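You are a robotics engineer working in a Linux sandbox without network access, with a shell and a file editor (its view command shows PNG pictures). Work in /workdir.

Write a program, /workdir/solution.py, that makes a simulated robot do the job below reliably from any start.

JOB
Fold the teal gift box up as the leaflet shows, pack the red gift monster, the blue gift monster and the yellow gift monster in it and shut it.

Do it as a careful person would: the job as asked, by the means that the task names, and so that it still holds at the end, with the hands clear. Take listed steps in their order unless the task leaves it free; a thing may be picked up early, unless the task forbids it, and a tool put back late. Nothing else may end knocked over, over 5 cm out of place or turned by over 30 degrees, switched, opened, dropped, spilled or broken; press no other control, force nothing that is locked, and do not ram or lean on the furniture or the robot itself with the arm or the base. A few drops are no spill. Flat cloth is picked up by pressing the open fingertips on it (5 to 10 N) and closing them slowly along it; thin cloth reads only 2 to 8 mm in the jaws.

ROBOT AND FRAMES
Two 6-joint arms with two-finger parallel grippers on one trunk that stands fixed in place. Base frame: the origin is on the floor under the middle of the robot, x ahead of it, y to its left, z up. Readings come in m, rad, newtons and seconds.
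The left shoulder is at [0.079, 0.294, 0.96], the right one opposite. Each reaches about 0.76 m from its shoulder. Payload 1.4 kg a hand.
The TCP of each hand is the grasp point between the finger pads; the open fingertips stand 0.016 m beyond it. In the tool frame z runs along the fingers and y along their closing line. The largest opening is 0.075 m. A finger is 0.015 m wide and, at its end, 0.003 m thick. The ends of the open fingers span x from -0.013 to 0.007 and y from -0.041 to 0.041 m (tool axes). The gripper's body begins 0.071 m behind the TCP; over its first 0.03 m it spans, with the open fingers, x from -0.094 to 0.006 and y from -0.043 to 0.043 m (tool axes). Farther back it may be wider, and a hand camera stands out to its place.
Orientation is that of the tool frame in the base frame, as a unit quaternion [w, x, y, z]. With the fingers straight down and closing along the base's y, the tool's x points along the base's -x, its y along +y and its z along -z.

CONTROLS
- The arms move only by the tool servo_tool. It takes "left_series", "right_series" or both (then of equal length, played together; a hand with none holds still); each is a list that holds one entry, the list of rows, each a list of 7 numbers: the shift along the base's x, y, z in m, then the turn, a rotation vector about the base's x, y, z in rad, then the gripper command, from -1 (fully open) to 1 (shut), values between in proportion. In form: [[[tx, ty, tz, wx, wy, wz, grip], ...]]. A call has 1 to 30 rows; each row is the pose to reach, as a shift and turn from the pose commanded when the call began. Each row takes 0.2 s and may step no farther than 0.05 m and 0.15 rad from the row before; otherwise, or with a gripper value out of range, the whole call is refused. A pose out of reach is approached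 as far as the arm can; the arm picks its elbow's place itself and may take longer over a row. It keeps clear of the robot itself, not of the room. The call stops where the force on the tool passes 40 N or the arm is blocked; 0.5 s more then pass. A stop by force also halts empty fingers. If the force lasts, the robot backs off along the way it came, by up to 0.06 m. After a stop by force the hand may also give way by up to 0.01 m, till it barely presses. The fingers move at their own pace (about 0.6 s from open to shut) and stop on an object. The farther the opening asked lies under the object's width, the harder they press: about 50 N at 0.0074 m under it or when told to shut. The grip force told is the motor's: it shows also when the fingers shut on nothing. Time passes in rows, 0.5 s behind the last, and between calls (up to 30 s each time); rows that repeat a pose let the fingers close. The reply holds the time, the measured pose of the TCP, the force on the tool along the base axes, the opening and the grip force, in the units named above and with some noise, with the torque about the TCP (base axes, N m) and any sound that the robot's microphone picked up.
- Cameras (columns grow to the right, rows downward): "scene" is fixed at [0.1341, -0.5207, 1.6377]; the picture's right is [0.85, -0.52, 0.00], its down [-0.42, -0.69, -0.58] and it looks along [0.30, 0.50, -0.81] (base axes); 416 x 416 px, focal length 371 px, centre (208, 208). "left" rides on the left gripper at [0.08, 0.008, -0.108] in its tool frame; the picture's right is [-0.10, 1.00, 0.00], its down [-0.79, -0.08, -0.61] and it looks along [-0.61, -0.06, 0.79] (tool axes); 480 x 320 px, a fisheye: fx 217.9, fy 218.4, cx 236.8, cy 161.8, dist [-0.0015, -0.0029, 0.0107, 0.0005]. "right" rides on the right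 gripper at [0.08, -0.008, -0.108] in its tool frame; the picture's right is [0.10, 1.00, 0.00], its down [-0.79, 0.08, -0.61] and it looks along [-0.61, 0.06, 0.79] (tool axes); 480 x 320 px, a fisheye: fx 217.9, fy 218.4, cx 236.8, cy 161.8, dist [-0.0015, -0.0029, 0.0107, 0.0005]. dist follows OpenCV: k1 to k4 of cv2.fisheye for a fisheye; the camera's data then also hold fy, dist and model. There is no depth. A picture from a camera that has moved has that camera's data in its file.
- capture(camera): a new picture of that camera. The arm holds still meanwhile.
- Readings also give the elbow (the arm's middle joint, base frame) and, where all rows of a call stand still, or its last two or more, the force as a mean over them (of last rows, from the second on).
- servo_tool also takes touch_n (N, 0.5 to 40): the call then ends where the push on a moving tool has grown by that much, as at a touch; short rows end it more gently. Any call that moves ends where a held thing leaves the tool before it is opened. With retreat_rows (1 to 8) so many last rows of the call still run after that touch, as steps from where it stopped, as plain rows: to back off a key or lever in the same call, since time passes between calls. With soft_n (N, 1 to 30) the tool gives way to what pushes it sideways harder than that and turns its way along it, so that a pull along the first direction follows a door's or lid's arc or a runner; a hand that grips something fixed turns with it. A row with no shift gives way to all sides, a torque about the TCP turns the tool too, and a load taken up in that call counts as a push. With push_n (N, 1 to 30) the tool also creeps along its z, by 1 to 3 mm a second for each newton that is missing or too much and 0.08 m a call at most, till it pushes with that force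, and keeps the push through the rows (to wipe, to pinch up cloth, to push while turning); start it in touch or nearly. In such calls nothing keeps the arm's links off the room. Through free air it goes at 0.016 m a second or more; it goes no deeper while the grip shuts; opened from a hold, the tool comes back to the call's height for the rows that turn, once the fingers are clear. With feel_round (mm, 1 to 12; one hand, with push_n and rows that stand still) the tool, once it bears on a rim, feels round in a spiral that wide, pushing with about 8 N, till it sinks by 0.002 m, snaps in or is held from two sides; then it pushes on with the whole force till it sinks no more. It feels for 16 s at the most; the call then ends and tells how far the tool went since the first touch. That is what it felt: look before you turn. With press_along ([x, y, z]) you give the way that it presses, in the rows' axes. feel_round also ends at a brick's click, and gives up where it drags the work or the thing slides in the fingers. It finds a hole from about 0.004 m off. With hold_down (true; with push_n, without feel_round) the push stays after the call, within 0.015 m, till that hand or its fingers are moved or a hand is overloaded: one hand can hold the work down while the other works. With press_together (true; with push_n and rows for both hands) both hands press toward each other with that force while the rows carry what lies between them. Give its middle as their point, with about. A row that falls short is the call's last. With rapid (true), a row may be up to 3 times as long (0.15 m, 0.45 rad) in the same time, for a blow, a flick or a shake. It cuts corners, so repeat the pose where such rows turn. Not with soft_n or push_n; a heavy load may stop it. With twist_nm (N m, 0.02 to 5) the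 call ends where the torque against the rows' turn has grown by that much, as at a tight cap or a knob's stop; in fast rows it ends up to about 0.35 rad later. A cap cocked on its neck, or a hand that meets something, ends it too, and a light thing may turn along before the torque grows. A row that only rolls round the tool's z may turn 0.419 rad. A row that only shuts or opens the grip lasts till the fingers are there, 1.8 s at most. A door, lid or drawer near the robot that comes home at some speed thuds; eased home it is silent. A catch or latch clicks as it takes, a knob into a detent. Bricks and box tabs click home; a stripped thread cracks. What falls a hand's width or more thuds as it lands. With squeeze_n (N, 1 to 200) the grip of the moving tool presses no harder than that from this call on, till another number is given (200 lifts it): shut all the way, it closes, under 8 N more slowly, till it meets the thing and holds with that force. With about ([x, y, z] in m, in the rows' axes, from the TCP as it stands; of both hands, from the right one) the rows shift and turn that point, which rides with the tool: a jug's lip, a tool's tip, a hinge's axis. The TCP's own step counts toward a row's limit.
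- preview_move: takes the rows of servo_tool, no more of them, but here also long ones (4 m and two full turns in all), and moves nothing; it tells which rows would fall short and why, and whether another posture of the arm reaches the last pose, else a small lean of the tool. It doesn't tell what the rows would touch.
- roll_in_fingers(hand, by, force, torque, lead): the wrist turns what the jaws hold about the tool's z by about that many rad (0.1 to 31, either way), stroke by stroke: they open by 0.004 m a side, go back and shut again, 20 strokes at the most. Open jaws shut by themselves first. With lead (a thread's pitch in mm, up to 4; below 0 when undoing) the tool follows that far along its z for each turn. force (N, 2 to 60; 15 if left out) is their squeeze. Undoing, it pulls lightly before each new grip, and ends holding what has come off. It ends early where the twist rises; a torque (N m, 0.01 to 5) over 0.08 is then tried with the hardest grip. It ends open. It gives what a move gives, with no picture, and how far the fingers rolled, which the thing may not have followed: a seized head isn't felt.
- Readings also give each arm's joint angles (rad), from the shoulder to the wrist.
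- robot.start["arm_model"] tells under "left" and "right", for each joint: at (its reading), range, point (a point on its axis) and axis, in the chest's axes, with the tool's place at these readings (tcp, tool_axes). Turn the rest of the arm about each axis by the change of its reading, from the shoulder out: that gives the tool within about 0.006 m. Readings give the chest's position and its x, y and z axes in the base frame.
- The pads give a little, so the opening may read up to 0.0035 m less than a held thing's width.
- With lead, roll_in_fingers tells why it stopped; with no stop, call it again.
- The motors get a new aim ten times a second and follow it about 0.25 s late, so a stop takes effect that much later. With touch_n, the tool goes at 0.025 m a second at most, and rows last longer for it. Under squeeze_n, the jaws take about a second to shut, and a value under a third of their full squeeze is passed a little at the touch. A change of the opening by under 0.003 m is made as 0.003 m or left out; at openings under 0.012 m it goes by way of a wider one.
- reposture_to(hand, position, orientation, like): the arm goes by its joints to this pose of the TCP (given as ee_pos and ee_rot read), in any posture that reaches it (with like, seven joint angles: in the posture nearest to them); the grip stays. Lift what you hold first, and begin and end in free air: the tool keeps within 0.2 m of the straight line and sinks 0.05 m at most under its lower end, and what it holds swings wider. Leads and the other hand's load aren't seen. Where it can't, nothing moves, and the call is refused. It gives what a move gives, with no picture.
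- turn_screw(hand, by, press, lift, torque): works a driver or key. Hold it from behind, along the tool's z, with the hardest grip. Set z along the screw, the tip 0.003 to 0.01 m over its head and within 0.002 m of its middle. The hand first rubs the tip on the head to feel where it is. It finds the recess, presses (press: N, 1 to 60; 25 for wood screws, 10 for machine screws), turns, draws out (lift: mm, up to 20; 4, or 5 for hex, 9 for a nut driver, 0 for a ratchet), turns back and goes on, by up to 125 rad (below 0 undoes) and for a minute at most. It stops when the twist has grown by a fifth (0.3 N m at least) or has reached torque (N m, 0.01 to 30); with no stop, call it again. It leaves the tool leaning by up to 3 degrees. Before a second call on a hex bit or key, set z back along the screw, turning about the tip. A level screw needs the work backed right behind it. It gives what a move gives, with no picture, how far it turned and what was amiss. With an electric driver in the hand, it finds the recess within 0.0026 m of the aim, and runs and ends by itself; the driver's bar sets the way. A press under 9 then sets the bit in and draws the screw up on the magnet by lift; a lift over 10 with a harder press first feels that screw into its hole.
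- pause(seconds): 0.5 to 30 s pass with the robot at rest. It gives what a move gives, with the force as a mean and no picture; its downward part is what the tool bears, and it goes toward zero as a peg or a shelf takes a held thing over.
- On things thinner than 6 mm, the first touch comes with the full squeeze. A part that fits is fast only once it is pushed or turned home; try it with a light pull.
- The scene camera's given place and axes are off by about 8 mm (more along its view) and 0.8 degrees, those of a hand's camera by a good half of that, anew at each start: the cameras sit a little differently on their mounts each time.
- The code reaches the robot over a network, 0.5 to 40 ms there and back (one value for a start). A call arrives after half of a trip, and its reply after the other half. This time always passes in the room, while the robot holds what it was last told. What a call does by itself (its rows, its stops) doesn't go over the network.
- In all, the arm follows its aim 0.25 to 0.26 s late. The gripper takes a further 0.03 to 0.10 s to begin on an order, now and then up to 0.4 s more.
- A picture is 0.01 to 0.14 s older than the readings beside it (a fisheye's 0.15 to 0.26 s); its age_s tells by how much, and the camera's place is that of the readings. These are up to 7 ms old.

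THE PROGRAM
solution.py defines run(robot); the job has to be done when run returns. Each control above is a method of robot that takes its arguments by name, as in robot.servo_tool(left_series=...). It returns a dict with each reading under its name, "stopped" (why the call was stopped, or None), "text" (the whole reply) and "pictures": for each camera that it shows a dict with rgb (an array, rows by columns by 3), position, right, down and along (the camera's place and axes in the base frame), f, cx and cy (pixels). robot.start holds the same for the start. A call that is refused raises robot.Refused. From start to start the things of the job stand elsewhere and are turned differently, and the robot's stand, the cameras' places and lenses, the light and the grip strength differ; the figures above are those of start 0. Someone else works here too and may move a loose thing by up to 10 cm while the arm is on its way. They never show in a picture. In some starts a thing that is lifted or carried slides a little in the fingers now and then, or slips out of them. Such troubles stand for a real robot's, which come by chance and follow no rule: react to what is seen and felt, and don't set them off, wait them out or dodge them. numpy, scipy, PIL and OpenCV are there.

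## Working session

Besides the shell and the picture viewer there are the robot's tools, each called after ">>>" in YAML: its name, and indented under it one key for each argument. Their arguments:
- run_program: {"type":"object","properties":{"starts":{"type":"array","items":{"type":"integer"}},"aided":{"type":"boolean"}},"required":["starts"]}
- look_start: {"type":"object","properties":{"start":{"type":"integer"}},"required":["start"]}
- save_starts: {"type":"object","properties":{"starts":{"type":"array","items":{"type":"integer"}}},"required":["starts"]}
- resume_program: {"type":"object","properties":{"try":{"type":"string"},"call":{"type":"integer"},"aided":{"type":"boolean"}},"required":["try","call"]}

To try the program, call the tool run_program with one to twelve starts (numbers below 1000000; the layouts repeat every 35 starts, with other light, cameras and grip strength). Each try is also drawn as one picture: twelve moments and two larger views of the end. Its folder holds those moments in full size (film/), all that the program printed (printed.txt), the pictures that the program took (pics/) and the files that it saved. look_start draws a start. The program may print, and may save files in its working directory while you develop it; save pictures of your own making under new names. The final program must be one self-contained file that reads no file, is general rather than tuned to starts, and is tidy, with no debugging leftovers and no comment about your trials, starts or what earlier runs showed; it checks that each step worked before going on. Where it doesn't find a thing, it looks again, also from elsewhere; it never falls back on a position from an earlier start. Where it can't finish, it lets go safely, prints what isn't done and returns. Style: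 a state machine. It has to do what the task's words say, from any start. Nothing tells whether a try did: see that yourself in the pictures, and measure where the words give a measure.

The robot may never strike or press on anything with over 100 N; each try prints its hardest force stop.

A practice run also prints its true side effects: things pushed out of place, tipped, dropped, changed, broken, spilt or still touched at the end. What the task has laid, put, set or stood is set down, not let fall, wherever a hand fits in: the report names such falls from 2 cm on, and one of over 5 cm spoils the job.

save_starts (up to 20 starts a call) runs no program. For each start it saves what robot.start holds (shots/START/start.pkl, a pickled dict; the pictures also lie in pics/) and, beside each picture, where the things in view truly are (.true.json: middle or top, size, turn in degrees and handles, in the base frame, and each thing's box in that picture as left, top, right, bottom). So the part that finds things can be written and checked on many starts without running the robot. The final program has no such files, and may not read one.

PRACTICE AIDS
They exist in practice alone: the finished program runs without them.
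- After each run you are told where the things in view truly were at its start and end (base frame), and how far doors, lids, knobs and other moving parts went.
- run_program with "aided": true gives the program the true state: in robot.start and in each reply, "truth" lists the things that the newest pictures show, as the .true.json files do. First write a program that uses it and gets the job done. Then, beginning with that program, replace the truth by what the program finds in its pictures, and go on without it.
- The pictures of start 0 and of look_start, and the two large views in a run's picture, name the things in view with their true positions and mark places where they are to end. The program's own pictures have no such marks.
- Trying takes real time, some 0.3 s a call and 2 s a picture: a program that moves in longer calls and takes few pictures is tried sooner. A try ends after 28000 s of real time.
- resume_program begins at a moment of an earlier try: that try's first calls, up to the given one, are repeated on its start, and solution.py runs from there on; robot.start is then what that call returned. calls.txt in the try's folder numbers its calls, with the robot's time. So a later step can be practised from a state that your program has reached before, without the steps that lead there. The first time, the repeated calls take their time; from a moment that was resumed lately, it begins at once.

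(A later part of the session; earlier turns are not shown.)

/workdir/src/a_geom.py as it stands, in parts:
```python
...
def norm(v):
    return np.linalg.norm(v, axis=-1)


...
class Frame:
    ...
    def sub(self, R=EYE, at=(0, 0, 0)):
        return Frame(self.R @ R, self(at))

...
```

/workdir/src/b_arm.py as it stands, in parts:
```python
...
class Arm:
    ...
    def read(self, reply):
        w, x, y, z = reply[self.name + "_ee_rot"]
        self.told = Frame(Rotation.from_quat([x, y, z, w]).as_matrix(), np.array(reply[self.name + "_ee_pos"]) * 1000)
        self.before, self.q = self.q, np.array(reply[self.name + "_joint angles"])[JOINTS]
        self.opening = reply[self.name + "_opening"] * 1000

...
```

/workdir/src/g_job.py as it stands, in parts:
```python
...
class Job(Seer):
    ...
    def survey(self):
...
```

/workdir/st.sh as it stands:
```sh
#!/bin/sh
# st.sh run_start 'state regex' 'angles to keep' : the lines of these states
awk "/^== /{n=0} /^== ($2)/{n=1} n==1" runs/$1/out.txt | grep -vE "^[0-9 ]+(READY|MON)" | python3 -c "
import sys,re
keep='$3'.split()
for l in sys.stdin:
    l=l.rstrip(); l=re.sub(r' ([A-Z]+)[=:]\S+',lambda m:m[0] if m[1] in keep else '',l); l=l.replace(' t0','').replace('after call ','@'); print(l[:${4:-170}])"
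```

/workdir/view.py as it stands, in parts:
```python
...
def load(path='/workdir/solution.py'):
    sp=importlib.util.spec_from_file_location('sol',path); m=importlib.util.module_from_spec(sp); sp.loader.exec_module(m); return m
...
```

>>> run_program:
  starts: [66,53,37,40,43,46]
  aided: true

```text
start 66: the program ran to its end; ended at 511 s after 314 calls; force stops 0; side effects: gift tray is still touched; gift red is still touched; picture: runs/086_start66/film.png
truly, at the start (base frame, m): teal gift box middle [0.481, 0.178, 0.741], turned -63.0 degrees; gift monster middle [0.649, -0.056, 0.76], turned 139.0 degrees; teal gift box inside top [0.483, 0.179, 0.743], turned -63.0 degrees; gift monster middle [0.596, -0.118, 0.759], turned 139.0 degrees; gift monster middle [0.544, -0.178, 0.76], turned 139.0 degrees; teal gift box inner wall middle [0.343, 0.109, 0.741], turned to -0.0 degrees (shut 90.0, open 0.0); teal gift box wall top middle [0.368, 0.121, 0.741], turned to -0.0 degrees (shut 90.0, open 0.0); teal gift box front wall middle [0.393, 0.134, 0.741], turned to -0.0 degrees (shut 90.0, open 0.0); teal gift box left front ear middle [0.341, 0.235, 0.741], turned to -0.0 degrees (shut 90.0, open 0.0); teal gift box right front ear middle [0.442, 0.032, 0.741], turned to -0.0 degrees (shut 90.0, open 0.0); teal gift box left side middle [0.43, 0.279, 0.741], turned to 0.0 degrees (shut 90.0, open 0.0); teal gift box right side middle [0.532, 0.076, 0.741], turned to 0.0 degrees (shut 90.0, open 0.0); teal gift box back wall middle [0.569, 0.222, 0.741], turned to -0.0 degrees (shut 90.0, open 0.0); teal gift box left back ear middle [0.518, 0.323, 0.741], turned to 0.0 degrees (shut 90.0, open 0.0); teal gift box right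 back ear middle [0.62, 0.12, 0.741], turned to 0.0 degrees (shut 90.0, open 0.0); teal gift box lid middle [0.653, 0.264, 0.741], turned to 0.0 degrees (shut 90.0, open 0.0)
truly, at the end (base frame, m): teal gift box middle [0.427, 0.031, 0.741], turned -2.0 degrees; gift monster middle [0.652, -0.046, 0.764], turned 147.0 degrees; teal gift box inside top [0.427, 0.033, 0.743], turned -2.0 degrees; gift monster middle [0.596, -0.118, 0.759], turned 139.0 degrees; gift monster middle [0.544, -0.178, 0.76], turned 139.0 degrees; gift tray middle [0.597, -0.117, 0.745], turned 139.0 degrees; teal gift box lid flap middle [0.435, 0.268, 0.853], turned to 60.6 degrees (shut 90.0, open 0.0); teal gift box right side middle [0.515, 0.028, 0.766], turned to 91.5 degrees (shut 90.0, open 0.0); teal gift box left lid wing middle [0.35, 0.205, 0.817], turned to 94.5 degrees (shut 90.0, open 0.0); teal gift box lid middle [0.433, 0.208, 0.8], turned to -0.0 degrees (shut 90.0, open 0.0); teal gift box front wall middle [0.424, -0.043, 0.766], turned to 89.5 degrees (shut 90.0, open 0.0); teal gift box inner wall middle [0.424, -0.036, 0.767], turned to 96.0 degrees (shut 90.0, open 0.0); teal gift box wall top middle [0.424, -0.04, 0.791], turned to 83.1 degrees (shut 90.0, open 0.0); teal gift box right lid wing middle [0.515, 0.199, 0.817], turned to 94.7 degrees (shut 90.0, open 0.0); teal gift box right back ear middle [0.49, 0.099, 0.765], turned to 90.8 degrees (shut 90.0, open 0.0); teal gift box left back ear middle [0.368, 0.104, 0.766], turned to 90.2 degrees (shut 90.0, open 0.0)
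truly, parts that move: teal gift box inner wall turns from 90 (shut) to 0 (open) degrees: -0 at the start, -0 to 108.8 on the way, 96 at the end; teal gift box wall top turns from 90 (shut) to 0 (open) degrees: -0 at the start, -0 to 98.4 on the way, 83.1 at the end; teal gift box front wall turns from 90 (shut) to 0 (open) degrees: -0 at the start, -0 to 90.7 on the way, 89.5 at the end; teal gift box left front ear turns from 90 (shut) to 0 (open) degrees: -0 at the start, -76.2 to 172 on the way, 89.6 at the end; teal gift box right front ear turns from 90 (shut) to 0 (open) degrees: -0 at the start, -75.7 to 172 on the way, 89.6 at the end; teal gift box left side turns from 90 (shut) to 0 (open) degrees: 0 at the start, -2.8 to 160.5 on the way, 90.6 at the end; teal gift box right side turns from 90 (shut) to 0 (open) degrees: 0 at the start, -0.1 to 160.3 on the way, 91.5 at the end; teal gift box back wall turns from 90 (shut) to 0 (open) degrees: -0 at the start, -2.1 to 81.3 on the way, 29.4 at the end

start 53: the program ran to its end; ended at 521 s after 319 calls; force stops 3, the hardest at 47 N; side effects: none; picture: runs/086_start53/film.png
truly, at the start (base frame, m): teal gift box middle [0.415, 0.253, 0.741], turned -105.0 degrees; gift monster middle [0.424, -0.104, 0.76], turned -51.0 degrees; teal gift box inside top [0.416, 0.253, 0.743], turned -105.0 degrees; gift monster middle [0.487, -0.052, 0.759], turned -51.0 degrees; gift monster middle [0.549, -0.002, 0.76], turned -51.0 degrees; teal gift box right front ear middle [0.289, 0.17, 0.741], turned to -0.0 degrees (shut 90.0, open 0.0); teal gift box right side middle [0.385, 0.144, 0.741], turned to 0.0 degrees (shut 90.0, open 0.0); teal gift box front wall middle [0.319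, 0.279, 0.741], turned to -0.0 degrees (shut 90.0, open 0.0); teal gift box wall top middle [0.292, 0.286, 0.741], turned to -0.0 degrees (shut 90.0, open 0.0); teal gift box inner wall middle [0.266, 0.293, 0.741], turned to 0.0 degrees (shut 90.0, open 0.0); teal gift box right back ear middle [0.48, 0.118, 0.741], turned to 0.0 degrees (shut 90.0, open 0.0); teal gift box back wall middle [0.51, 0.228, 0.741], turned to -0.0 degrees (shut 90.0, open 0.0); teal gift box left front ear middle [0.348, 0.389, 0.741], turned to -0.0 degrees (shut 90.0, open 0.0); teal gift box left side middle [0.444, 0.363, 0.741], turned to 0.0 degrees (shut 90.0, open 0.0); teal gift box left back ear middle [0.539, 0.338, 0.741], turned to 0.0 degrees (shut 90.0, open 0.0); teal gift box right lid wing middle [0.577, 0.103, 0.741], turned to 0.0 degrees (shut 90.0, open 0.0)
truly, at the end (base frame, m): teal gift box middle [0.381, 0.174, 0.742], turned -71.0 degrees; gift monster middle [0.424, -0.104, 0.76], turned -51.0 degrees; teal gift box inside top [0.383, 0.174, 0.743], turned -71.0 degrees; gift monster middle [0.487, -0.052, 0.759], turned -51.0 degrees; gift monster middle [0.549, -0.002, 0.76], turned -51.0 degrees; teal gift box right front ear middle [0.336, 0.092, 0.769], turned to 92.3 degrees (shut 90.0, open 0.0); teal gift box right side middle [0.411, 0.087, 0.766], turned to 84.3 degrees (shut 90.0, open 0.0); teal gift box inner wall middle [0.284, 0.14, 0.81], turned to 16.2 degrees (shut 90.0, open 0.0); teal gift box left side middle [0.351, 0.261, 0.766], turned to 81.9 degrees (shut 90.0, open 0.0); teal gift box left back ear middle [0.426, 0.258, 0.77], turned to 90.9 degrees (shut 90.0, open 0.0); teal gift box wall top middle [0.281, 0.139, 0.783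], turned to 30.0 degrees (shut 90.0, open 0.0); teal gift box right back ear middle [0.468, 0.136, 0.769], turned to 91.5 degrees (shut 90.0, open 0.0); teal gift box front wall middle [0.296, 0.145, 0.761], turned to 51.0 degrees (shut 90.0, open 0.0); teal gift box left front ear middle [0.293, 0.211, 0.77], turned to 88.6 degrees (shut 90.0, open 0.0); gift tray middle [0.486, -0.053, 0.745], turned -51.0 degrees; teal gift box back wall middle [0.475, 0.206, 0.742], turned to -0.2 degrees (shut 90.0, open 0.0)
truly, parts that move: teal gift box right front ear turns from 90 (shut) to 0 (open) degrees: -0 at the start, -39 to 172 on the way, 92.3 at the end; teal gift box right side turns from 90 (shut) to 0 (open) degrees: 0 at the start, 0 to 149.9 on the way, 84.3 at the end; teal gift box front wall turns from 90 (shut) to 0 (open) degrees: -0 at the start, -0 to 92.9 on the way, 51 at the end; teal gift box wall top turns from 90 (shut) to 0 (open) degrees: -0 at the start, -0.1 to 58.8 on the way, 30 at the end; teal gift box inner wall turns from 90 (shut) to 0 (open) degrees: 0 at the start, -4.6 to 60.7 on the way, 16.2 at the end; teal gift box right back ear turns from 90 (shut) to 0 (open) degrees: 0 at the start, -39 to 172.1 on the way, 91.5 at the end; teal gift box back wall turns from 90 (shut) to 0 (open) degrees: -0 at the start, -1.9 to 3.5 on the way, -0.2 at the end; teal gift box left front ear turns from 90 (shut) to 0 (open) degrees: -0 at the start, -70.5 to 172 on the way, 88.6 at the end

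start 37: the program ran to its end; ended at 615 s after 381 calls; force stops 0; side effects: none; picture: runs/086_start37/film.png
truly, at the start (base frame, m): teal gift box middle [0.359, 0.087, 0.741], turned 20.0 degrees; gift monster middle [0.224, -0.223, 0.76], turned -69.0 degrees; teal gift box inside top [0.358, 0.089, 0.743], turned 20.0 degrees; gift monster middle [0.3, -0.194, 0.759], turned -69.0 degrees; gift monster middle [0.374, -0.164, 0.76], turned -69.0 degrees; teal gift box back wall middle [0.324, 0.18, 0.741], turned to -0.0 degrees (shut 90.0, open 0.0); teal gift box left side middle [0.252, 0.047, 0.741], turned to 0.0 degrees (shut 90.0, open 0.0); gift tray middle [0.299, -0.194, 0.745], turned -69.0 degrees; teal gift box left back ear middle [0.218, 0.139, 0.741], turned to 0.0 degrees (shut 90.0, open 0.0); teal gift box front wall middle [0.393, -0.006, 0.741], turned to -0.0 degrees (shut 90.0, open 0.0); teal gift box left front ear middle [0.287, -0.046, 0.741], turned to -0.0 degrees (shut 90.0, open 0.0); teal gift box right side middle [0.465, 0.127, 0.741], turned to 0.0 degrees (shut 90.0, open 0.0); teal gift box wall top middle [0.403, -0.032, 0.741], turned to -0.0 degrees (shut 90.0, open 0.0); teal gift box right back ear middle [0.431, 0.219, 0.741], turned to 0.0 degrees (shut 90.0, open 0.0); teal gift box lid middle [0.291, 0.267, 0.741], turned to 0.0 degrees (shut 90.0, open 0.0); teal gift box left lid wing middle [0.194, 0.234, 0.741], turned to 0.0 degrees (shut 90.0, open 0.0)
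truly, at the end (base frame, m): teal gift box middle [0.41, 0.061, 0.741], turned -10.0 degrees; gift monster middle [0.224, -0.223, 0.76], turned -69.0 degrees; teal gift box inside top [0.41, 0.062, 0.743], turned -10.0 degrees; gift monster middle [0.3, -0.194, 0.759], turned -69.0 degrees; gift monster middle [0.374, -0.164, 0.76], turned -69.0 degrees; teal gift box lid flap middle [0.451, 0.292, 0.858], turned to 59.5 degrees (shut 90.0, open 0.0); teal gift box left lid wing middle [0.357, 0.241, 0.82], turned to 94.3 degrees (shut 90.0, open 0.0); teal gift box wall top middle [0.398, -0.009, 0.791], turned to 77.0 degrees (shut 90.0, open 0.0); teal gift box lid middle [0.44, 0.234, 0.802], turned to 0.1 degrees (shut 90.0, open 0.0); teal gift box inner wall middle [0.398, -0.006, 0.768], turned to 102.0 degrees (shut 90.0, open 0.0); teal gift box front wall middle [0.397, -0.013, 0.766], turned to 89.6 degrees (shut 90.0, open 0.0); teal gift box right lid wing middle [0.521, 0.212, 0.82], turned to 96.2 degrees (shut 90.0, open 0.0); teal gift box left side middle [0.323, 0.076, 0.766], turned to 91.5 degrees (shut 90.0, open 0.0); teal gift box left back ear middle [0.362, 0.141, 0.765], turned to 89.8 degrees (shut 90.0, open 0.0); teal gift box back wall middle [0.427, 0.154, 0.754], turned to 30.8 degrees (shut 90.0, open 0.0); teal gift box right side middle [0.497, 0.045, 0.766], turned to 91.5 degrees (shut 90.0, open 0.0)
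truly, parts that move: teal gift box back wall turns from 90 (shut) to 0 (open) degrees: -0 at the start, -2.2 to 84.8 on the way, 30.8 at the end; teal gift box left side turns from 90 (shut) to 0 (open) degrees: 0 at the start, -2.8 to 161.3 on the way, 91.5 at the end; teal gift box left back ear turns from 90 (shut) to 0 (open) degrees: 0 at the start, -78.9 to 172.1 on the way, 89.8 at the end; teal gift box front wall turns from 90 (shut) to 0 (open) degrees: -0 at the start, -0 to 92.5 on the way, 89.6 at the end; teal gift box left front ear turns from 90 (shut) to 0 (open) degrees: -0 at the start, -78.9 to 172 on the way, 89.6 at the end; teal gift box right side turns from 90 (shut) to 0 (open) degrees: 0 at the start, -0.1 to 159.8 on the way, 91.5 at the end; teal gift box wall top turns from 90 (shut) to 0 (open) degrees: -0 at the start, -0.3 to 79.8 on the way, 77 at the end; teal gift box right back ear turns from 90 (shut) to 0 (open) degrees: 0 at the start, -71.7 to 172.1 on the way, 90.2 at the end

start 40: the program ran to its end; ended at 572 s after 335 calls; force stops 0; side effects: none; picture: runs/086_start40/film.png
truly, at the start (base frame, m): teal gift box middle [0.458, 0.249, 0.741], turned -19.0 degrees; gift monster middle [0.516, -0.106, 0.76], turned 81.0 degrees; teal gift box inside top [0.459, 0.251, 0.743], turned -19.0 degrees; gift monster middle [0.436, -0.093, 0.759], turned 81.0 degrees; gift monster middle [0.357, -0.08, 0.76], turned 81.0 degrees; teal gift box left front ear middle [0.319, 0.191, 0.741], turned to -0.0 degrees (shut 90.0, open 0.0); teal gift box left side middle [0.351, 0.286, 0.741], turned to 0.0 degrees (shut 90.0, open 0.0); teal gift box front wall middle [0.426, 0.156, 0.741],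 turned to -0.0 degrees (shut 90.0, open 0.0); teal gift box wall top middle [0.417, 0.129, 0.741], turned to -0.0 degrees (shut 90.0, open 0.0); teal gift box inner wall middle [0.409, 0.103, 0.741], turned to -0.0 degrees (shut 90.0, open 0.0); teal gift box left back ear middle [0.383, 0.379, 0.741], turned to 0.0 degrees (shut 90.0, open 0.0); teal gift box back wall middle [0.49, 0.343, 0.741], turned to -0.0 degrees (shut 90.0, open 0.0); teal gift box right front ear middle [0.534, 0.118, 0.741], turned to -0.0 degrees (shut 90.0, open 0.0); teal gift box right side middle [0.566, 0.213, 0.741], turned to 0.0 degrees (shut 90.0, open 0.0); teal gift box left lid wing middle [0.424, 0.467, 0.741], turned to 0.0 degrees (shut 90.0, open 0.0); teal gift box right back ear middle [0.597, 0.306, 0.741], turned to 0.0 degrees (shut 90.0, open 0.0)
truly, at the end (base frame, m): teal gift box middle [0.335, 0.115, 0.742], turned -73.0 degrees; gift monster middle [0.516, -0.106, 0.76], turned 81.0 degrees; teal gift box inside top [0.336, 0.116, 0.743], turned -73.0 degrees; gift monster middle [0.436, -0.093, 0.759], turned 81.0 degrees; gift monster middle [0.357, -0.08, 0.76], turned 81.0 degrees; teal gift box right side middle [0.361, 0.031, 0.766], turned to 90.9 degrees (shut 90.0, open 0.0); teal gift box wall top middle [0.267, 0.094, 0.791], turned to 83.2 degrees (shut 90.0, open 0.0); teal gift box left side middle [0.309, 0.2, 0.766], turned to 91.6 degrees (shut 90.0, open 0.0); teal gift box left back ear middle [0.384, 0.194, 0.765], turned to 90.7 degrees (shut 90.0, open 0.0); teal gift box inner wall middle [0.271, 0.095, 0.767], turned to 95.9 degrees (shut 90.0, open 0.0); teal gift box front wall middle [0.264, 0.093, 0.766], turned to 89.5 degrees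 (shut 90.0, open 0.0); teal gift box right back ear middle [0.42, 0.078, 0.766], turned to 90.8 degrees (shut 90.0, open 0.0); teal gift box left lid wing middle [0.497, 0.252, 0.76], turned to 94.4 degrees (shut 90.0, open 0.0); gift tray middle [0.437, -0.093, 0.745], turned 81.0 degrees; teal gift box back wall middle [0.429, 0.144, 0.742], turned to -0.0 degrees (shut 90.0, open 0.0); teal gift box lid middle [0.519, 0.172, 0.741], turned to 0.0 degrees (shut 90.0, open 0.0)
truly, parts that move: teal gift box left front ear turns from 90 (shut) to 0 (open) degrees: -0 at the start, -78 to 172 on the way, 89.6 at the end; teal gift box left side turns from 90 (shut) to 0 (open) degrees: 0 at the start, -2.6 to 160.9 on the way, 91.6 at the end; teal gift box front wall turns from 90 (shut) to 0 (open) degrees: -0 at the start, -0 to 90.6 on the way, 89.5 at the end; teal gift box wall top turns from 90 (shut) to 0 (open) degrees: -0 at the start, -0 to 98.1 on the way, 83.2 at the end; teal gift box inner wall turns from 90 (shut) to 0 (open) degrees: -0 at the start, -0 to 108.4 on the way, 95.9 at the end; teal gift box left back ear turns from 90 (shut) to 0 (open) degrees: 0 at the start, -77.9 to 172 on the way, 90.7 at the end; teal gift box back wall turns from 90 (shut) to 0 (open) degrees: -0 at the start, -2.2 to 3.3 on the way, -0 at the end; teal gift box right front ear turns from 90 (shut) to 0 (open) degrees: -0 at the start, -73.2 to 172 on the way, 89.6 at the end

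start 43: the program ran to its end; ended at 604 s after 398 calls; force stops 0; side effects: none; picture: runs/086_start43/film.png
truly, at the start (base frame, m): teal gift box middle [0.476, 0.222, 0.741], turned -35.0 degrees; gift monster middle [0.55, -0.143, 0.76], turned 78.0 degrees; teal gift box inside top [0.477, 0.223, 0.743], turned -35.0 degrees; gift monster middle [0.471, -0.126, 0.759], turned 78.0 degrees; gift monster middle [0.393, -0.109, 0.76], turned 78.0 degrees; teal gift box left front ear middle [0.326, 0.204, 0.741], turned to -0.0 degrees (shut 90.0, open 0.0); teal gift box inner wall middle [0.389, 0.095, 0.741], turned to -0.0 degrees (shut 90.0, open 0.0); teal gift box wall top middle [0.405, 0.117, 0.741], turned to -0.0 degrees (shut 90.0, open 0.0); teal gift box front wall middle [0.42, 0.14, 0.741], turned to -0.0 degrees (shut 90.0, open 0.0); teal gift box left side middle [0.383, 0.286, 0.741], turned to 0.0 degrees (shut 90.0, open 0.0); teal gift box right front ear middle [0.513, 0.075, 0.741], turned to -0.0 degrees (shut 90.0, open 0.0); teal gift box right side middle [0.57, 0.157, 0.741], turned to 0.0 degrees (shut 90.0, open 0.0); teal gift box left back ear middle [0.439, 0.367, 0.741], turned to 0.0 degrees (shut 90.0, open 0.0); teal gift box back wall middle [0.532, 0.303, 0.741], turned to -0.0 degrees (shut 90.0, open 0.0); gift tray middle [0.472, -0.126, 0.745], turned 78.0 degrees; orange jumper middle [0.663, -0.387, 0.769], its own corners (two of the hem, then the upper outer ends) [[0.769, -0.394, 0.744], [0.565, -0.458, 0.743], [0.609, -0.398, 0.743], [0.66, -0.336, 0.743]], the middle of its top edge [0.694, -0.442, 0.741], 17% lying open
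truly, at the end (base frame, m): teal gift box middle [0.415, 0.055, 0.741], turned -12.0 degrees; gift monster middle [0.383, 0.093, 0.759], turned 159.0 degrees; teal gift box inside top [0.416, 0.057, 0.743], turned -12.0 degrees; gift monster middle [0.456, 0.077, 0.758], turned 155.0 degrees; gift monster middle [0.471, -0.125, 0.76], turned 54.0 degrees; teal gift box lid flap middle [0.465, 0.284, 0.856], turned to 61.3 degrees (shut 90.0, open 0.0); teal gift box left lid wing middle [0.37, 0.238, 0.819], turned to 95.1 degrees (shut 90.0, open 0.0); teal gift box wall top middle [0.4, -0.014, 0.791], turned to 84.8 degrees (shut 90.0, open 0.0); teal gift box lid middle [0.453, 0.227, 0.801], turned to -0.2 degrees (shut 90.0, open 0.0); teal gift box front wall middle [0.399, -0.018, 0.766], turned to 89.4 degrees (shut 90.0, open 0.0); teal gift box inner wall middle [0.401, -0.011, 0.767], turned to 94.3 degrees (shut 90.0, open 0.0); teal gift box right lid wing middle [0.532, 0.203, 0.819], turned to 94.3 degrees (shut 90.0, open 0.0); teal gift box left back ear middle [0.371, 0.137, 0.765], turned to 89.7 degrees (shut 90.0, open 0.0); teal gift box left side middle [0.329, 0.074, 0.766], turned to 91.3 degrees (shut 90.0, open 0.0); teal gift box back wall middle [0.435, 0.148, 0.754], turned to 30.6 degrees (shut 90.0, open 0.0); teal gift box right side middle [0.502, 0.036, 0.766], turned to 91.4 degrees (shut 90.0, open 0.0)
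truly, parts that move: teal gift box left front ear turns from 90 (shut) to 0 (open) degrees: -0 at the start, -78.6 to 172.1 on the way, 89.6 at the end; teal gift box inner wall turns from 90 (shut) to 0 (open) degrees: -0 at the start, -0 to 105.2 on the way, 94.3 at the end; teal gift box wall top turns from 90 (shut) to 0 (open) degrees: -0 at the start, -0 to 98.4 on the way, 84.8 at the end; teal gift box front wall turns from 90 (shut) to 0 (open) degrees: -0 at the start, -0 to 90.7 on the way, 89.4 at the end; teal gift box left side turns from 90 (shut) to 0 (open) degrees: 0 at the start, -1.4 to 161.1 on the way, 91.3 at the end; teal gift box right front ear turns from 90 (shut) to 0 (open) degrees: -0 at the start, -59.8 to 172 on the way, 89.6 at the end; teal gift box right side turns from 90 (shut) to 0 (open) degrees: 0 at the start, -0.1 to 156 on the way, 91.4 at the end; teal gift box left back ear turns from 90 (shut) to 0 (open) degrees: 0 at the start, -78.6 to 172.1 on the way, 89.7 at the end

start 46: the program ran to its end; ended at 489 s after 322 calls; force stops 0; side effects: gift red is still touched; picture: runs/086_start46/film.png
truly, at the start (base frame, m): teal gift box middle [0.39, 0.139, 0.741], turned -80.0 degrees; gift monster middle [0.472, -0.268, 0.76], turned 26.0 degrees; teal gift box inside top [0.392, 0.139, 0.743], turned -80.0 degrees; gift monster middle [0.436, -0.195, 0.759], turned 26.0 degrees; gift monster middle [0.4, -0.124, 0.76], turned 26.0 degrees; gift tray middle [0.436, -0.196, 0.745], turned 26.0 degrees; teal gift box wall top middle [0.266, 0.116, 0.741], turned to -0.0 degrees (shut 90.0, open 0.0); teal gift box inner wall middle [0.239, 0.111, 0.741], turned to -0.0 degrees (shut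 90.0, open 0.0); teal gift box front wall middle [0.293, 0.121, 0.741], turned to -0.0 degrees (shut 90.0, open 0.0); teal gift box right front ear middle [0.312, 0.009, 0.741], turned to -0.0 degrees (shut 90.0, open 0.0); teal gift box left front ear middle [0.272, 0.233, 0.741], turned to -0.0 degrees (shut 90.0, open 0.0); teal gift box right side middle [0.411, 0.027, 0.741], turned to 0.0 degrees (shut 90.0, open 0.0); teal gift box left side middle [0.37, 0.251, 0.741], turned to 0.0 degrees (shut 90.0, open 0.0); teal gift box back wall middle [0.487, 0.157, 0.741], turned to -0.0 degrees (shut 90.0, open 0.0); teal gift box right back ear middle [0.507, 0.045, 0.741], turned to 0.0 degrees (shut 90.0, open 0.0); teal gift box left back ear middle [0.467, 0.268, 0.741], turned to 0.0 degrees (shut 90.0, open 0.0)
truly, at the end (base frame, m): teal gift box middle [0.428, 0.062, 0.741], turned -8.0 degrees; gift monster middle [0.485, -0.273, 0.763], turned 4.0 degrees; teal gift box inside top [0.428, 0.064, 0.743], turned -8.0 degrees; gift monster middle [0.436, -0.195, 0.759], turned 26.0 degrees; gift monster middle [0.4, -0.124, 0.76], turned 26.0 degrees; gift tray middle [0.436, -0.196, 0.745], turned 26.0 degrees; teal gift box lid flap middle [0.459, 0.293, 0.859], turned to 60.5 degrees (shut 90.0, open 0.0); teal gift box left lid wing middle [0.369, 0.24, 0.82], turned to 95.9 degrees (shut 90.0, open 0.0); teal gift box lid middle [0.452, 0.236, 0.803], turned to -0.0 degrees (shut 90.0, open 0.0); teal gift box right lid wing middle [0.533, 0.218, 0.82], turned to 94.9 degrees (shut 90.0, open 0.0); teal gift box left back ear middle [0.377, 0.141, 0.765], turned to 89.7 degrees (shut 90.0, open 0.0); orange jumper middle [0.613, -0.487, 0.769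], its own corners (two of the hem, then the upper outer ends) [[0.719, -0.494, 0.744], [0.515, -0.558, 0.743], [0.559, -0.498, 0.743], [0.61, -0.436, 0.743]], the middle of its top edge [0.644, -0.542, 0.741], 17% lying open; teal gift box front wall middle [0.418, -0.012, 0.766], turned to 89.4 degrees (shut 90.0, open 0.0); teal gift box back wall middle [0.441, 0.156, 0.754], turned to 31.2 degrees (shut 90.0, open 0.0); teal gift box wall top middle [0.418, -0.008, 0.791], turned to 85.0 degrees (shut 90.0, open 0.0); teal gift box inner wall middle [0.419, -0.004, 0.767], turned to 94.1 degrees (shut 90.0, open 0.0)
truly, parts that move: teal gift box wall top turns from 90 (shut) to 0 (open) degrees: -0 at the start, -0 to 97.6 on the way, 85 at the end; teal gift box inner wall turns from 90 (shut) to 0 (open) degrees: -0 at the start, -0 to 109.7 on the way, 94.1 at the end; teal gift box front wall turns from 90 (shut) to 0 (open) degrees: -0 at the start, -0 to 90.7 on the way, 89.4 at the end; teal gift box right front ear turns from 90 (shut) to 0 (open) degrees: -0 at the start, -75.5 to 172 on the way, 89.6 at the end; teal gift box left front ear turns from 90 (shut) to 0 (open) degrees: -0 at the start, -78.8 to 172 on the way, 89.6 at the end; teal gift box right side turns from 90 (shut) to 0 (open) degrees: 0 at the start, -0.1 to 160.1 on the way, 91.5 at the end; teal gift box left side turns from 90 (shut) to 0 (open) degrees: 0 at the start, -2.9 to 161.2 on the way, 91.5 at the end; teal gift box back wall turns from 90 (shut) to 0 (open) degrees: -0 at the start, -2.1 to 84.8 on the way, 31.2 at the end
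```

```bash
cd /workdir; cat > s.sh <<'E'
#!/bin/sh
# summary of a run: the chain of states, with halts
for d in /workdir/runs/$1*; do echo "#### $(basename $d)"; grep -E "^==|HALT|ODD|Error" $d/out.txt | grep -vE "ODD [0-9]+ stopped|HALT.*cut short \((left|right) hand out" | sed -E "s/the move was cut short \(stopped in //; s/the force on the tool passed its limit at/F/; s/\(the readings.*//; s/hand out of reach, approached as far as the arm can': .row [0-9]+//; s/\{'heard': 'click, click'\}/cc/; s/ \(hand on some.*//" | awk '/^== END/{print "\n" $0;next} /^==/{sub(/^== /,""); sub(/ after call /,"@"); sub(/ t=.*/,""); gsub(/ left/,"L"); gsub(/ right/,"R"); gsub(/ front/,"f"); gsub(/ back/,"b"); printf "%s ",$0; next} {sub(/^ +/,""); sub(/^(HALT|ODD) /,""); printf "[%s] ", substr($0,1,80)}' | sed 's/turn_ear/tE/g; s/fold_ear/fE/g; s/press_side/pS/g; s/raise_wing/rW/g; s/press_wing/pW/g; s/survey@0 //; s/raise_sides/sides/g; s/tip_forward/tip/g; s/front_wall/FW/g; s/back_wall/BW/g; s/lid_flap/LF/g; s/pack //g; s/ real=.*box/ box/' | cut -c1-${2:-1500}; done
E
./s.sh 086
```

```text
#### 086_start37
push@19 push@28 push@37 push@46 push@55 study@64 sides@79 pSL@102 pSR@117 tELf@130 drag@140 fELf@149 fELb@161 tERf@173 fERf@183 fERb@195 tip@207 FW@216 drag@254 FW@263 [276 cc] drag@281 rWL@290 pWL@302 rWR@313 pWR@325 drag@336 BW@345 LF@354 red@363 [366 neither hand can get at it] red@369 [372 neither hand can get at it] red@375 [378 neither hand can get at it] red@381 
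== END ('pack', 'red') after call 381 t=615.1 box [410  61 741] -10 t0 FW=90 WT=77 IW=102 BW=31 LF=60 LS=92 LFE=90 LBE=90 LLW=94 RS=92? RFE=90? RBE=90? RLW=96
#### 086_start40
push@19 push@28 push@37 study@46 sides@58 pSL@81 pSR@95 tELf@109 fELf@119 fELb@132 tERf@144 drag@154 drag@163 drag@172 drag@181 drag@190 drag@199 fERf@208 fERb@221 drag@235 tip@244 FW@253 [271 cc] drag@276 rWL@285 pWL@297 drag@308 drag@317 drag@326 drag@335 
== END ('drag',) after call 335 t=572.3 box [335 115 742] -73 t0 FW=90 WT=83 IW=96 LS=92 LFE=90 LBE=91 LLW=94 RS=91 RFE=90? RBE=91
#### 086_start43
push@19 push@28 push@37 study@46 sides@58 pSL@81 pSR@95 tELf@110 fELf@120 fELb@132 tERf@145 fERf@155 fERb@168 drag@181 tip@190 FW@199 [217 cc] drag@222 rWL@231 pWL@243 rWR@254 pWR@266 drag@277 BW@287 LF@296 red@305 blue@327 yellow@349 [359 the right hand is empty] yellow@368 [379 the right hand is empty] yellow@387 [392 the yellow monster is not where it was] yellow@398 
== END ('pack', 'yellow') after call 398 t=604.0 box [415  55 741] -12 t0 FW=89 WT=85 IW=94 BW=31 LF=61 LS=91 LFE=90 LBE=90 LLW=95 RS=91? RFE=90? RBE=90? RLW=94
#### 086_start46
study@19 sides@31 pSL@54 pSR@68 tELf@83 fELf@93 fELb@105 tERf@119 fERf@129 fERb@143 tip@156 FW@165 [182 cc] drag@187 rWL@196 pWL@208 [215 the right hand cannot reach [534. 102. 831.]] rWR@221 pWR@233 drag@244 BW@254 LF@263 red@272 [282 row 3 (right hand): the held thing left the tool; the commanded pose is now ] red@290 [300 the right hand is empty] [304 the right hand cannot look at [434.  50. 809.]] red@308 [318 the right hand is empty] [322 the right hand cannot look at [434.  49. 809.]] 
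== END ('inspect',) after call 322 t=489.5 box [428  62 741] -8 t0 FW=89 WT=85 IW=94? BW=31 LF=60 LS=92? LFE=90? LBE=90 LLW=96 RS=92? RFE=90 RBE=90? RLW=95
#### 086_start53
push@19 push@28 study@37 sides@49 pSL@72 pSR@84 tELf@98 fELf@108 fELb@120 tERf@132 fERf@142 drag@155 fERb@164 fERb@181 [185 row 5 (right hand): F 40 N ] drag@193 fERb@202 drag@216 tip@225 FW@234 [245 row 3 (left hand): F 47 N ] drag@253 FW@262 [274 row 5 (left hand): F 44 N ] drag@282 FW@292 [302 {'left  (row 5: the arm would meet the other arm; short by 0.014 m and 0.035] [303 {'right  (row 1: the arm would meet the other arm; short by 0.036 m and 0.08] drag@310 FW@319 
== END ('FW',) after call 319 t=521.3 box [381 174 742] -71 t0 FW=51 WT=30 IW=16 LS=82 LFE=89 LBE=91 RS=84 RFE=92 RBE=92
#### 086_start66
push@19 study@28 sides@43 pSL@66 pSR@79 tELf@93 fELf@103 fELb@116 tERf@130 fERf@140 fERb@153 tip@166 drag@175 FW@184 [202 cc] drag@207 rWL@216 pWL@228 drag@239 rWR@249 pWR@261 drag@272 BW@282 LF@291 red@300 [310 the right hand is empty] [314 the right hand cannot look at [417.  43. 802.]] [314 the right hand cannot look at [417.  43. 802.]] 
== END ('inspect',) after call 314 t=511.4 box [427  31 741] -2 t0 FW=90 WT=83 IW=96 BW=29? LF=61 LS=91? LFE=90? LBE=90? LLW=94 RS=92 RFE=90 RBE=91 RLW=95
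```

```bash
cd /workdir; for r in 086_start43 086_start46 086_start66; do ./st.sh $r "pack" "" 170 | sed -E 's/box \[[^]]*\] //; s/\| -?[0-9]+ *$//' | grep -vE "LOOK|ODD"; grep "^table" runs/$r/out.txt; done; grep -E "pack|MON" runs/086_start43/out.txt | tail -12 | cut -c1-150; grep -n "def monster" -A32 src/d_sight.py
```

```text
== pack red @305 t=493.0
315 taken: R tip(166 -167 7) err(-2 2 -6) F(-1 -1 2) g27.2 
316 carried: R tip(-40 29 83) err(-1 -5 -7) F(-1 -1 4) g27.2 
321 put: R tip(-43 29 7) err(-3 -4 -4) F(-0 0 1) g27.2 
== pack blue @327 t=522.3
337 taken: R tip(90 -168 9) err(-2 -2 -4) F(-1 -0 3) g26.8 
338 carried: R tip(36 31 82) err(-0 -3 -8) F(-0 -0 1) g26.8 
343 put: R tip(33 31 8) err(-3 -2 -2) F(0 2 -3) g26.8 
== pack yellow @349 t=551.6
359 taken: R tip(11 -169 9) err(-1 -2 -3) F(-1 -0 4) g26.4 
   HALT 359 the right hand is empty
== pack yellow @368 t=572.2
379 taken: R tip(4 -169 10) err(-1 -3 -2) F(-2 -1 8) g26.0 
   HALT 379 the right hand is empty
== pack yellow @387 t=592.8
   HALT 392 the yellow monster is not where it was
== pack yellow @398 t=604.0
table {'tray': array([ 475., -140.,  -12.]), 'edge': np.int64(240), 'wall': np.int64(810), 'leaflet': np.int64(785)}
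== pack red @272 t=432.0
281 taken: R tip(75 -331 10) err(-3 -1 -3) F(-3 -1 8) g34.2 
   HALT 282 the move was cut short (stopped in row 3 (right hand): the held thing left the tool; the commanded pose is now the measured one)
== pack red @290 t=453.2
300 taken: R tip(84 -331 10) err(-3 -0 -3) F(-1 -0 3) g25.7 
   HALT 300 the right hand is empty
   HALT 304 the right hand cannot look at [434.  50. 809.]
== pack red @308 t=473.4
318 taken: R tip(80 -330 9) err(-3 -0 -4) F(-1 0 2) g25.7 
   HALT 318 the right hand is empty
   HALT 322 the right hand cannot look at [434.  49. 809.]
table {'tray': array([ 435., -205.,  -66.]), 'edge': np.int64(190), 'wall': np.int64(730), 'leaflet': np.int64(735)}
== pack red @300 t=493.7
310 taken: R tip(219 -85 10) err(-2 -1 -4) F(-1 -1 2) g25.8 
   HALT 310 the right hand is empty
   HALT 314 the right hand cannot look at [417.  43. 802.]
   HALT 314 the right hand cannot look at [417.  43. 802.]
table {'tray': array([ 585., -105.,   51.]), 'edge': np.int64(100), 'wall': np.int64(800), 'leaflet': np.int64(815)}
354 MON r[-42, 27] b[29, 26] y[11, -167] ['blue', 'red'] | [-39, 31, 19] [36, 30, 18] [14, -168, 20]
368 MON r[-44, 29] b[33, 30] y[4, -165] ['blue', 'red'] | [-39, 31, 19] [36, 30, 18] [6, -164, 20]
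== pack yellow after call 368 t=572.2
371 MON r[-44, 28] b[33, 29] y[5, -166] ['blue', 'red'] | [-39, 31, 19] [36, 30, 18] [6, -164, 20]
373 MON r[-45, 25] b[30, 25] y[3, -166] ['blue', 'red'] | [-39, 31, 19] [36, 30, 18] [6, -164, 20]
387 MON r[-44, 30] b[34, 31] y[1, -173] ['blue', 'red'] | [-39, 31, 19] [36, 30, 18] [2, -173, 20]
== pack yellow after call 387 t=592.8
390 MON r[-43, 27] b[33, 30] y[0, -175] ['blue', 'red'] | [-39, 31, 19] [36, 30, 18] [2, -173, 20]
392 MON r[-47, 21] b[28, 22] y[64, -169] ['blue', 'red'] | [-39, 31, 19] [36, 30, 18] [74, -166, 20]
398 MON r[-44, 29] b[33, 32] y[88, -165] ['blue', 'red'] | [-39, 31, 19] [36, 30, 18] [92, -164, 20]
== pack yellow after call 398 t=604.0
== END ('pack', 'yellow') after call 398 t=604.0 real=1102 cpu=33 box [415  55 741] -12 t0 FW=89 WT=85 IW=94 BW=31 LF=61 LS=91 LFE=90 LBE=90 LLW=95 RS
110:    def monster(self, colour, table):
111-        """The middle of the monster of this colour, if it shows whole on the table; else None."""
112-        balance = np.median(np.vstack([self.rgb[(self.wood > 0) & (self.rgb[..., 0] < 245)], WOOD]), 0)
113-        r, g, b = np.moveaxis(self.rgb * WOOD / WOOD[0] * balance[0] / balance, -1, 0)
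114-        mask = {"red": (r > 1.7 * g + 8) & (b > 0.6 * g), "blue": (b > 1.45 * r + 8) & (b > 1.25 * g), "yellow": (b < 0.54 * g - 4) & (g > 0.71 * r)}
115-        uv = np.argwhere(cv2.morphologyEx(np.uint8(mask[colour]), cv2.MORPH_OPEN, disc(1)))[:, ::-1]
116-        points = self.on_level(uv, TABLE + MONSTER)
117-        cells = 3 * np.unique(np.rint(points[table.holds(points), :2] / 3), axis=0)
118-        if len(cells) < 50:
119-            return None
120-        middle = cells[cKDTree(cells).query_ball_point(cells, 30, return_length=True).argmax()]
121-        hull = cv2.moments(cv2.convexHull(np.float32(cells[norm(cells - middle) < 44])))
122-        middle = np.array([hull["m10"], hull["m01"], (TABLE + MONSTER) * hull["m00"]]) / (hull["m00"] + 1e-6)
123-        around = middle + [(32 * cos(a), 32 * sin(a), 0) for a in range(0, 360, 30)]
124-        return middle if 800 < hull["m00"] < 4500 and at_pixels(self.clear, self.project(around)).all() else None
125-
126-    def drawn(self, local):
127-        """The mask of a box whose rim points are given in the camera's frame."""
128-        mask, uv = np.zeros_like(self.teal), np.int32(self.pixels(local).clip(-2000, 2000) * 8)
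129-        for i in range(len(PANELS)):
130-            cv2.fillPoly(mask, [uv[RIM_PANEL == i]], 1, shift=3)
131-        return mask
132-
133-    def agreement(self, rim, camera=None):
134-        """The number of teal pixels that a box with this rim covers, less the table pixels that it covers."""
135-        return int((self.evidence * self.drawn((camera or self.camera).local(rim))).sum())
136-
137-    def misfit(self, rim, camera):
138-        """The areas, in square millimetres, where the picture bears this box out and where it contradicts it."""
139-        mask = self.drawn(camera.local(rim))
140-        wide = cv2.dilate(mask, disc(2))
141-        wrong = (joined(self.teal, mask) > wide).sum() + (cv2.erode(mask, disc(2)) & joined(self.wood, 1 - wide)).sum()
142-        return np.array([(mask & self.teal).sum(), wrong]) * (norm(camera.p - rim.mean(0)) / self.focal[0]) ** 2
```

```bash
cd /workdir; cat > tmp/ff.py <<'E'
import pickle,glob,re,numpy as np
for d in sorted(glob.glob('/workdir/runs/08[2-9]_*')):
    txt=open(d+'/out.txt').read()
    if '== pack' not in txt: continue
    log={e['n']:e for e in pickle.load(open(d+'/log.pkl','rb'))}
    out=[]
    for blk in txt.split('== ')[1:]:
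        if blk.startswith('pack'):
            out.append(blk[5]+' '+' '.join(f"{log[int(n)]['r']['right_opening']*1000:.1f}/{log[int(n)]['r']['right_finger_force']:.0f}" for n in re.findall(r'(\d+) (?:taken|carried|put)',blk)))
    print(d[-11:],' | '.join(out))
E
python3 tmp/ff.py; ls runs/086_start46/pics | tail -12 | tr '\n' ' '; ls runs/086_start66/pics | tail -4 | tr '\n' ' '; ls runs/086_start66/film; python3 - <<'E'
import json
t=json.load(open('/workdir/shots/0/pics/000_scene.true.json')); t=t if isinstance(t,list) else t.get('things',t)
print([x for x in t if 'monster' in x['name']])
E
```

```text
082_start12 r 27.9/9 27.9/9 27.9/9 | b  | b 27.8/10 27.9/10 27.8/10 | y 27.8/9 27.8/9 27.8/9
082_start22 r 27.6/12 27.6/12 27.6/12 | b 27.6/14 27.6/14 27.6/14 | y 27.9/12 27.9/12 27.9/11
/084_start3 r 28.3/11 28.3/11 28.3/11 | b 27.5/9 27.5/9 27.5/9 | y 27.8/12 27.8/13 27.8/12
/084_start9 r 27.4/9 27.4/9 27.4/9 | b 27.4/11 27.4/11 27.4/11 | y  | y  | y  | y 
086_start37 r  | r  | r  | r 
086_start43 r 27.2/9 27.2/9 27.2/9 | b 26.8/12 26.8/12 26.8/12 | y 26.4/12 | y 26.0/2 | y  | y 
086_start46 r 34.2/44 | r 25.7/18 | r 25.7/16
086_start66 r 25.8/11
333_right.json 333_right.png 335_right.json 335_right.png 347_left.json 347_left.png 348_right.json 348_right.png 351_right.json 351_right.png 353_right.json 353_right.png 342_right.json 342_right.png 345_right.json 345_right.png 00_0s.png
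01_13s.png
02_45s.png
03_73s.png
04_100s.png
05_128s.png
06_170s.png
07_215s.png
08_272s.png
09_338s.png
10_421s.png
11_511s.png
[{'name': 'gift monster', 'centre': [0.586, -0.062, 0.76], 'size': [0.045, 0.048, 0.033], 'yaw': 111.0, 'tilt': 2, 'foot_top_z': [0.743, 0.778], 'box': [246, 202, 266, 218]}, {'name': 'gift monster', 'centre': [0.51, -0.091, 0.759], 'size': [0.045, 0.048, 0.03], 'yaw': 111.0, 'tilt': 3, 'foot_top_z': [0.743, 0.775], 'box': [230, 219, 251, 238]}, {'name': 'gift monster', 'centre': [0.436, -0.12, 0.76], 'size': [0.046, 0.048, 0.033], 'yaw': 111.0, 'tilt': 3, 'foot_top_z': [0.742, 0.778], 'box': [214, 239, 235, 258]}]
```

```bash
cd /workdir; ls runs/086_start46/pics/*right.png | tail -9 | xargs -n1 basename | tr '\n' ' '; ls runs/086_start43/pics/*right.png | tail -14 | xargs -n1 basename | tr '\n' ' '; cat > tmp/mp.py <<'E'
import sys,pickle,glob,cv2,numpy as np
ims=[]
for spec in sys.argv[1:]:
    run,ns=spec.split(':'); log={e['n']:e for e in pickle.load(open(f'/workdir/runs/{run}/log.pkl','rb'))}
    for n in map(int,ns.split(',')):
        p=list(log[n]['pics'].values())[0]; im=np.ascontiguousarray(p['rgb'][40:240,130:350,::-1]); im=cv2.resize(im,None,fx=1.4,fy=1.4); cv2.putText(im,f'{run[-7:]} {n}',(3,14),0,.5,(0,0,0)); ims.append(im)
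ims+=[ims[0]*0]*(-len(ims)%4)
cv2.imwrite('/workdir/tmp/a.png',np.vstack([np.hstack(ims[i:i+4]) for i in range(0,len(ims),4)]))
E
grep -h "MON" runs/086_start46/out.txt | cut -c1-4 | tr '\n' ' '; grep -h "MON" runs/086_start66/out.txt | cut -c1-4 | tr '\n' ' '
```

```text
310_right.png 314_right.png 316_right.png 329_right.png 333_right.png 335_right.png 348_right.png 351_right.png 353_right.png 349_right.png 367_right.png 370_right.png 373_right.png 390_right.png 393_right.png 396_right.png 410_right.png 413_right.png 415_right.png 430_right.png 433_right.png 435_right.png 441_right.png 272  275  277  290  293  295  308  311  313  300  303  305  
```

```bash
cd /workdir; python3 tmp/mp.py 086_start46:277,295,313 086_start66:305 086_start43:310,332,354,373
```

```text
(no output)
```

View /workdir/tmp/a.png

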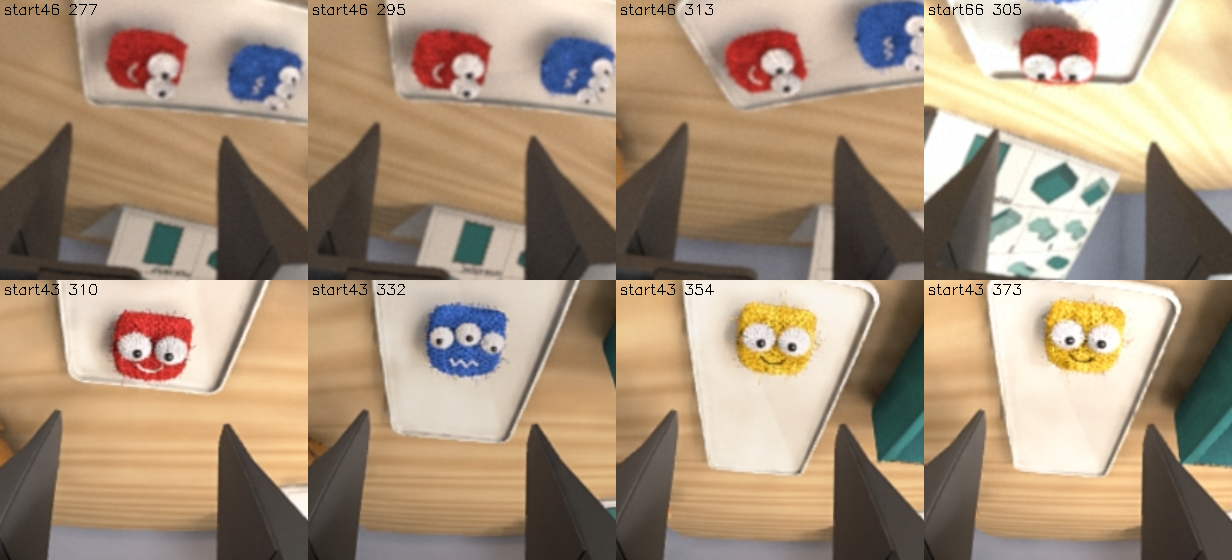

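```bash
cd /workdir; cat > tmp/mt.py <<'E'
import sys,pickle,numpy as np
sys.path.insert(0,'/workdir'); import solution as S
run,a,b,x,y=sys.argv[1],*map(int,sys.argv[2:6])
log=pickle.load(open(f'/workdir/runs/{run}/log.pkl','rb')); at=np.array([x,y]); last=None
for e in log:
    if a<=e['n']<=b:
        M=[v for k,v in e['truth'].items() if k.startswith('gift monster') and v['n']==e['n']]
        if not M: continue
        m=min(M,key=lambda v:np.linalg.norm(np.array(v['centre'][:2])*1000-at))
        s=f"{(np.array(m['centre'])*1000).round().astype(int).tolist()} {m['yaw']:.0f} t{m['tilt']} tcp {(np.array(e['r']['right_ee_pos'])*1000).round().astype(int).tolist()} {e['r']['right_opening']*1000:.0f}/{e['r']['right_finger_force']:.0f}"
        if s!=last and e['call']!='capture': print(e['n'],round(e['r']['time'],1),s)
        last=s
E
python3 tmp/mt.py 086_start43 356 398 400 -115; python3 tmp/mt.py 086_start46 279 286 472 -268
```

```text
356 559.4 [394, -112, 760] 78 t3 tcp [387, -110, 794] 75/0
357 560.1 [394, -112, 760] 78 t3 tcp [387, -111, 795] 75/0
358 562.5 [393, -113, 761] 76 t2 tcp [385, -112, 762] 22/31
359 564.3 [393, -113, 760] 76 t3 tcp [385, -112, 761] 26/12
360 564.8 [393, -113, 760] 77 t2 tcp [385, -111, 761] 28/8
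361 566.1 [392, -113, 760] 77 t3 tcp [385, -112, 761] 26/1
362 567.3 [392, -113, 760] 77 t3 tcp [385, -111, 761] 36/0
363 568.4 [392, -113, 761] 76 t2 tcp [385, -112, 761] 26/13
364 569.2 [392, -113, 760] 76 t2 tcp [385, -112, 761] 26/13
366 572.2 [387, -107, 760] 78 t3 tcp [366, -52, 978] 75/0
370 576.1 [387, -107, 760] 78 t3 tcp [331, -109, 982] 75/0
372 578.3 [387, -107, 760] 78 t3 tcp [377, -112, 832] 75/0
374 579.4 [387, -107, 760] 78 t3 tcp [374, -111, 788] 75/0
375 580.1 [387, -107, 760] 78 t3 tcp [380, -107, 794] 75/0
376 580.9 [387, -107, 760] 78 t3 tcp [377, -110, 792] 75/0
377 583.3 [386, -111, 761] 76 t7 tcp [378, -110, 761] 26/3
378 584.3 [386, -111, 761] 76 t5 tcp [378, -110, 761] 27/4
379 585.2 [386, -111, 761] 76 t3 tcp [378, -110, 761] 26/2
380 586.8 [385, -111, 761] 76 t2 tcp [378, -111, 761] 26/12
381 587.7 [385, -111, 761] 76 t2 tcp [378, -111, 761] 26/13
382 589.0 [381, -115, 760] 76 t3 tcp [377, -104, 875] 56/0
383 589.8 [381, -115, 760] 76 t3 tcp [370, -109, 874] 56/0
385 592.8 [381, -115, 760] 76 t3 tcp [366, -52, 973] 75/0
389 596.5 [381, -115, 760] 76 t3 tcp [326, -116, 982] 75/0
391 598.7 [453, -123, 760] 57 t2 tcp [369, -117, 834] 75/0
393 599.8 [471, -125, 760] 54 t3 tcp [368, -116, 834] 75/0
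394 600.8 [471, -125, 760] 54 t3 tcp [358, -116, 889] 75/0
395 601.9 [471, -125, 760] 54 t3 tcp [350, -119, 995] 75/0
396 604.0 [471, -125, 760] 54 t3 tcp [365, -51, 972] 75/0
279 440.5 [472, -268, 760] 26 t2 tcp [464, -273, 797] 75/0
280 443.6 [472, -268, 761] 26 t2 tcp [462, -274, 765] 27/14
281 444.6 [472, -269, 760] 26 t1 tcp [461, -274, 765] 34/44
282 445.9 [479, -268, 810] 26 t1 tcp [469, -274, 815] 26/16
283 447.0 [480, -269, 760] 26 t2 tcp [469, -274, 814] 56/0
284 447.9 [480, -269, 760] 26 t2 tcp [463, -281, 872] 56/0
285 449.1 [480, -269, 760] 26 t2 tcp [448, -284, 978] 56/0
286 449.9 [480, -269, 760] 26 t2 tcp [444, -284, 977] 56/0
```

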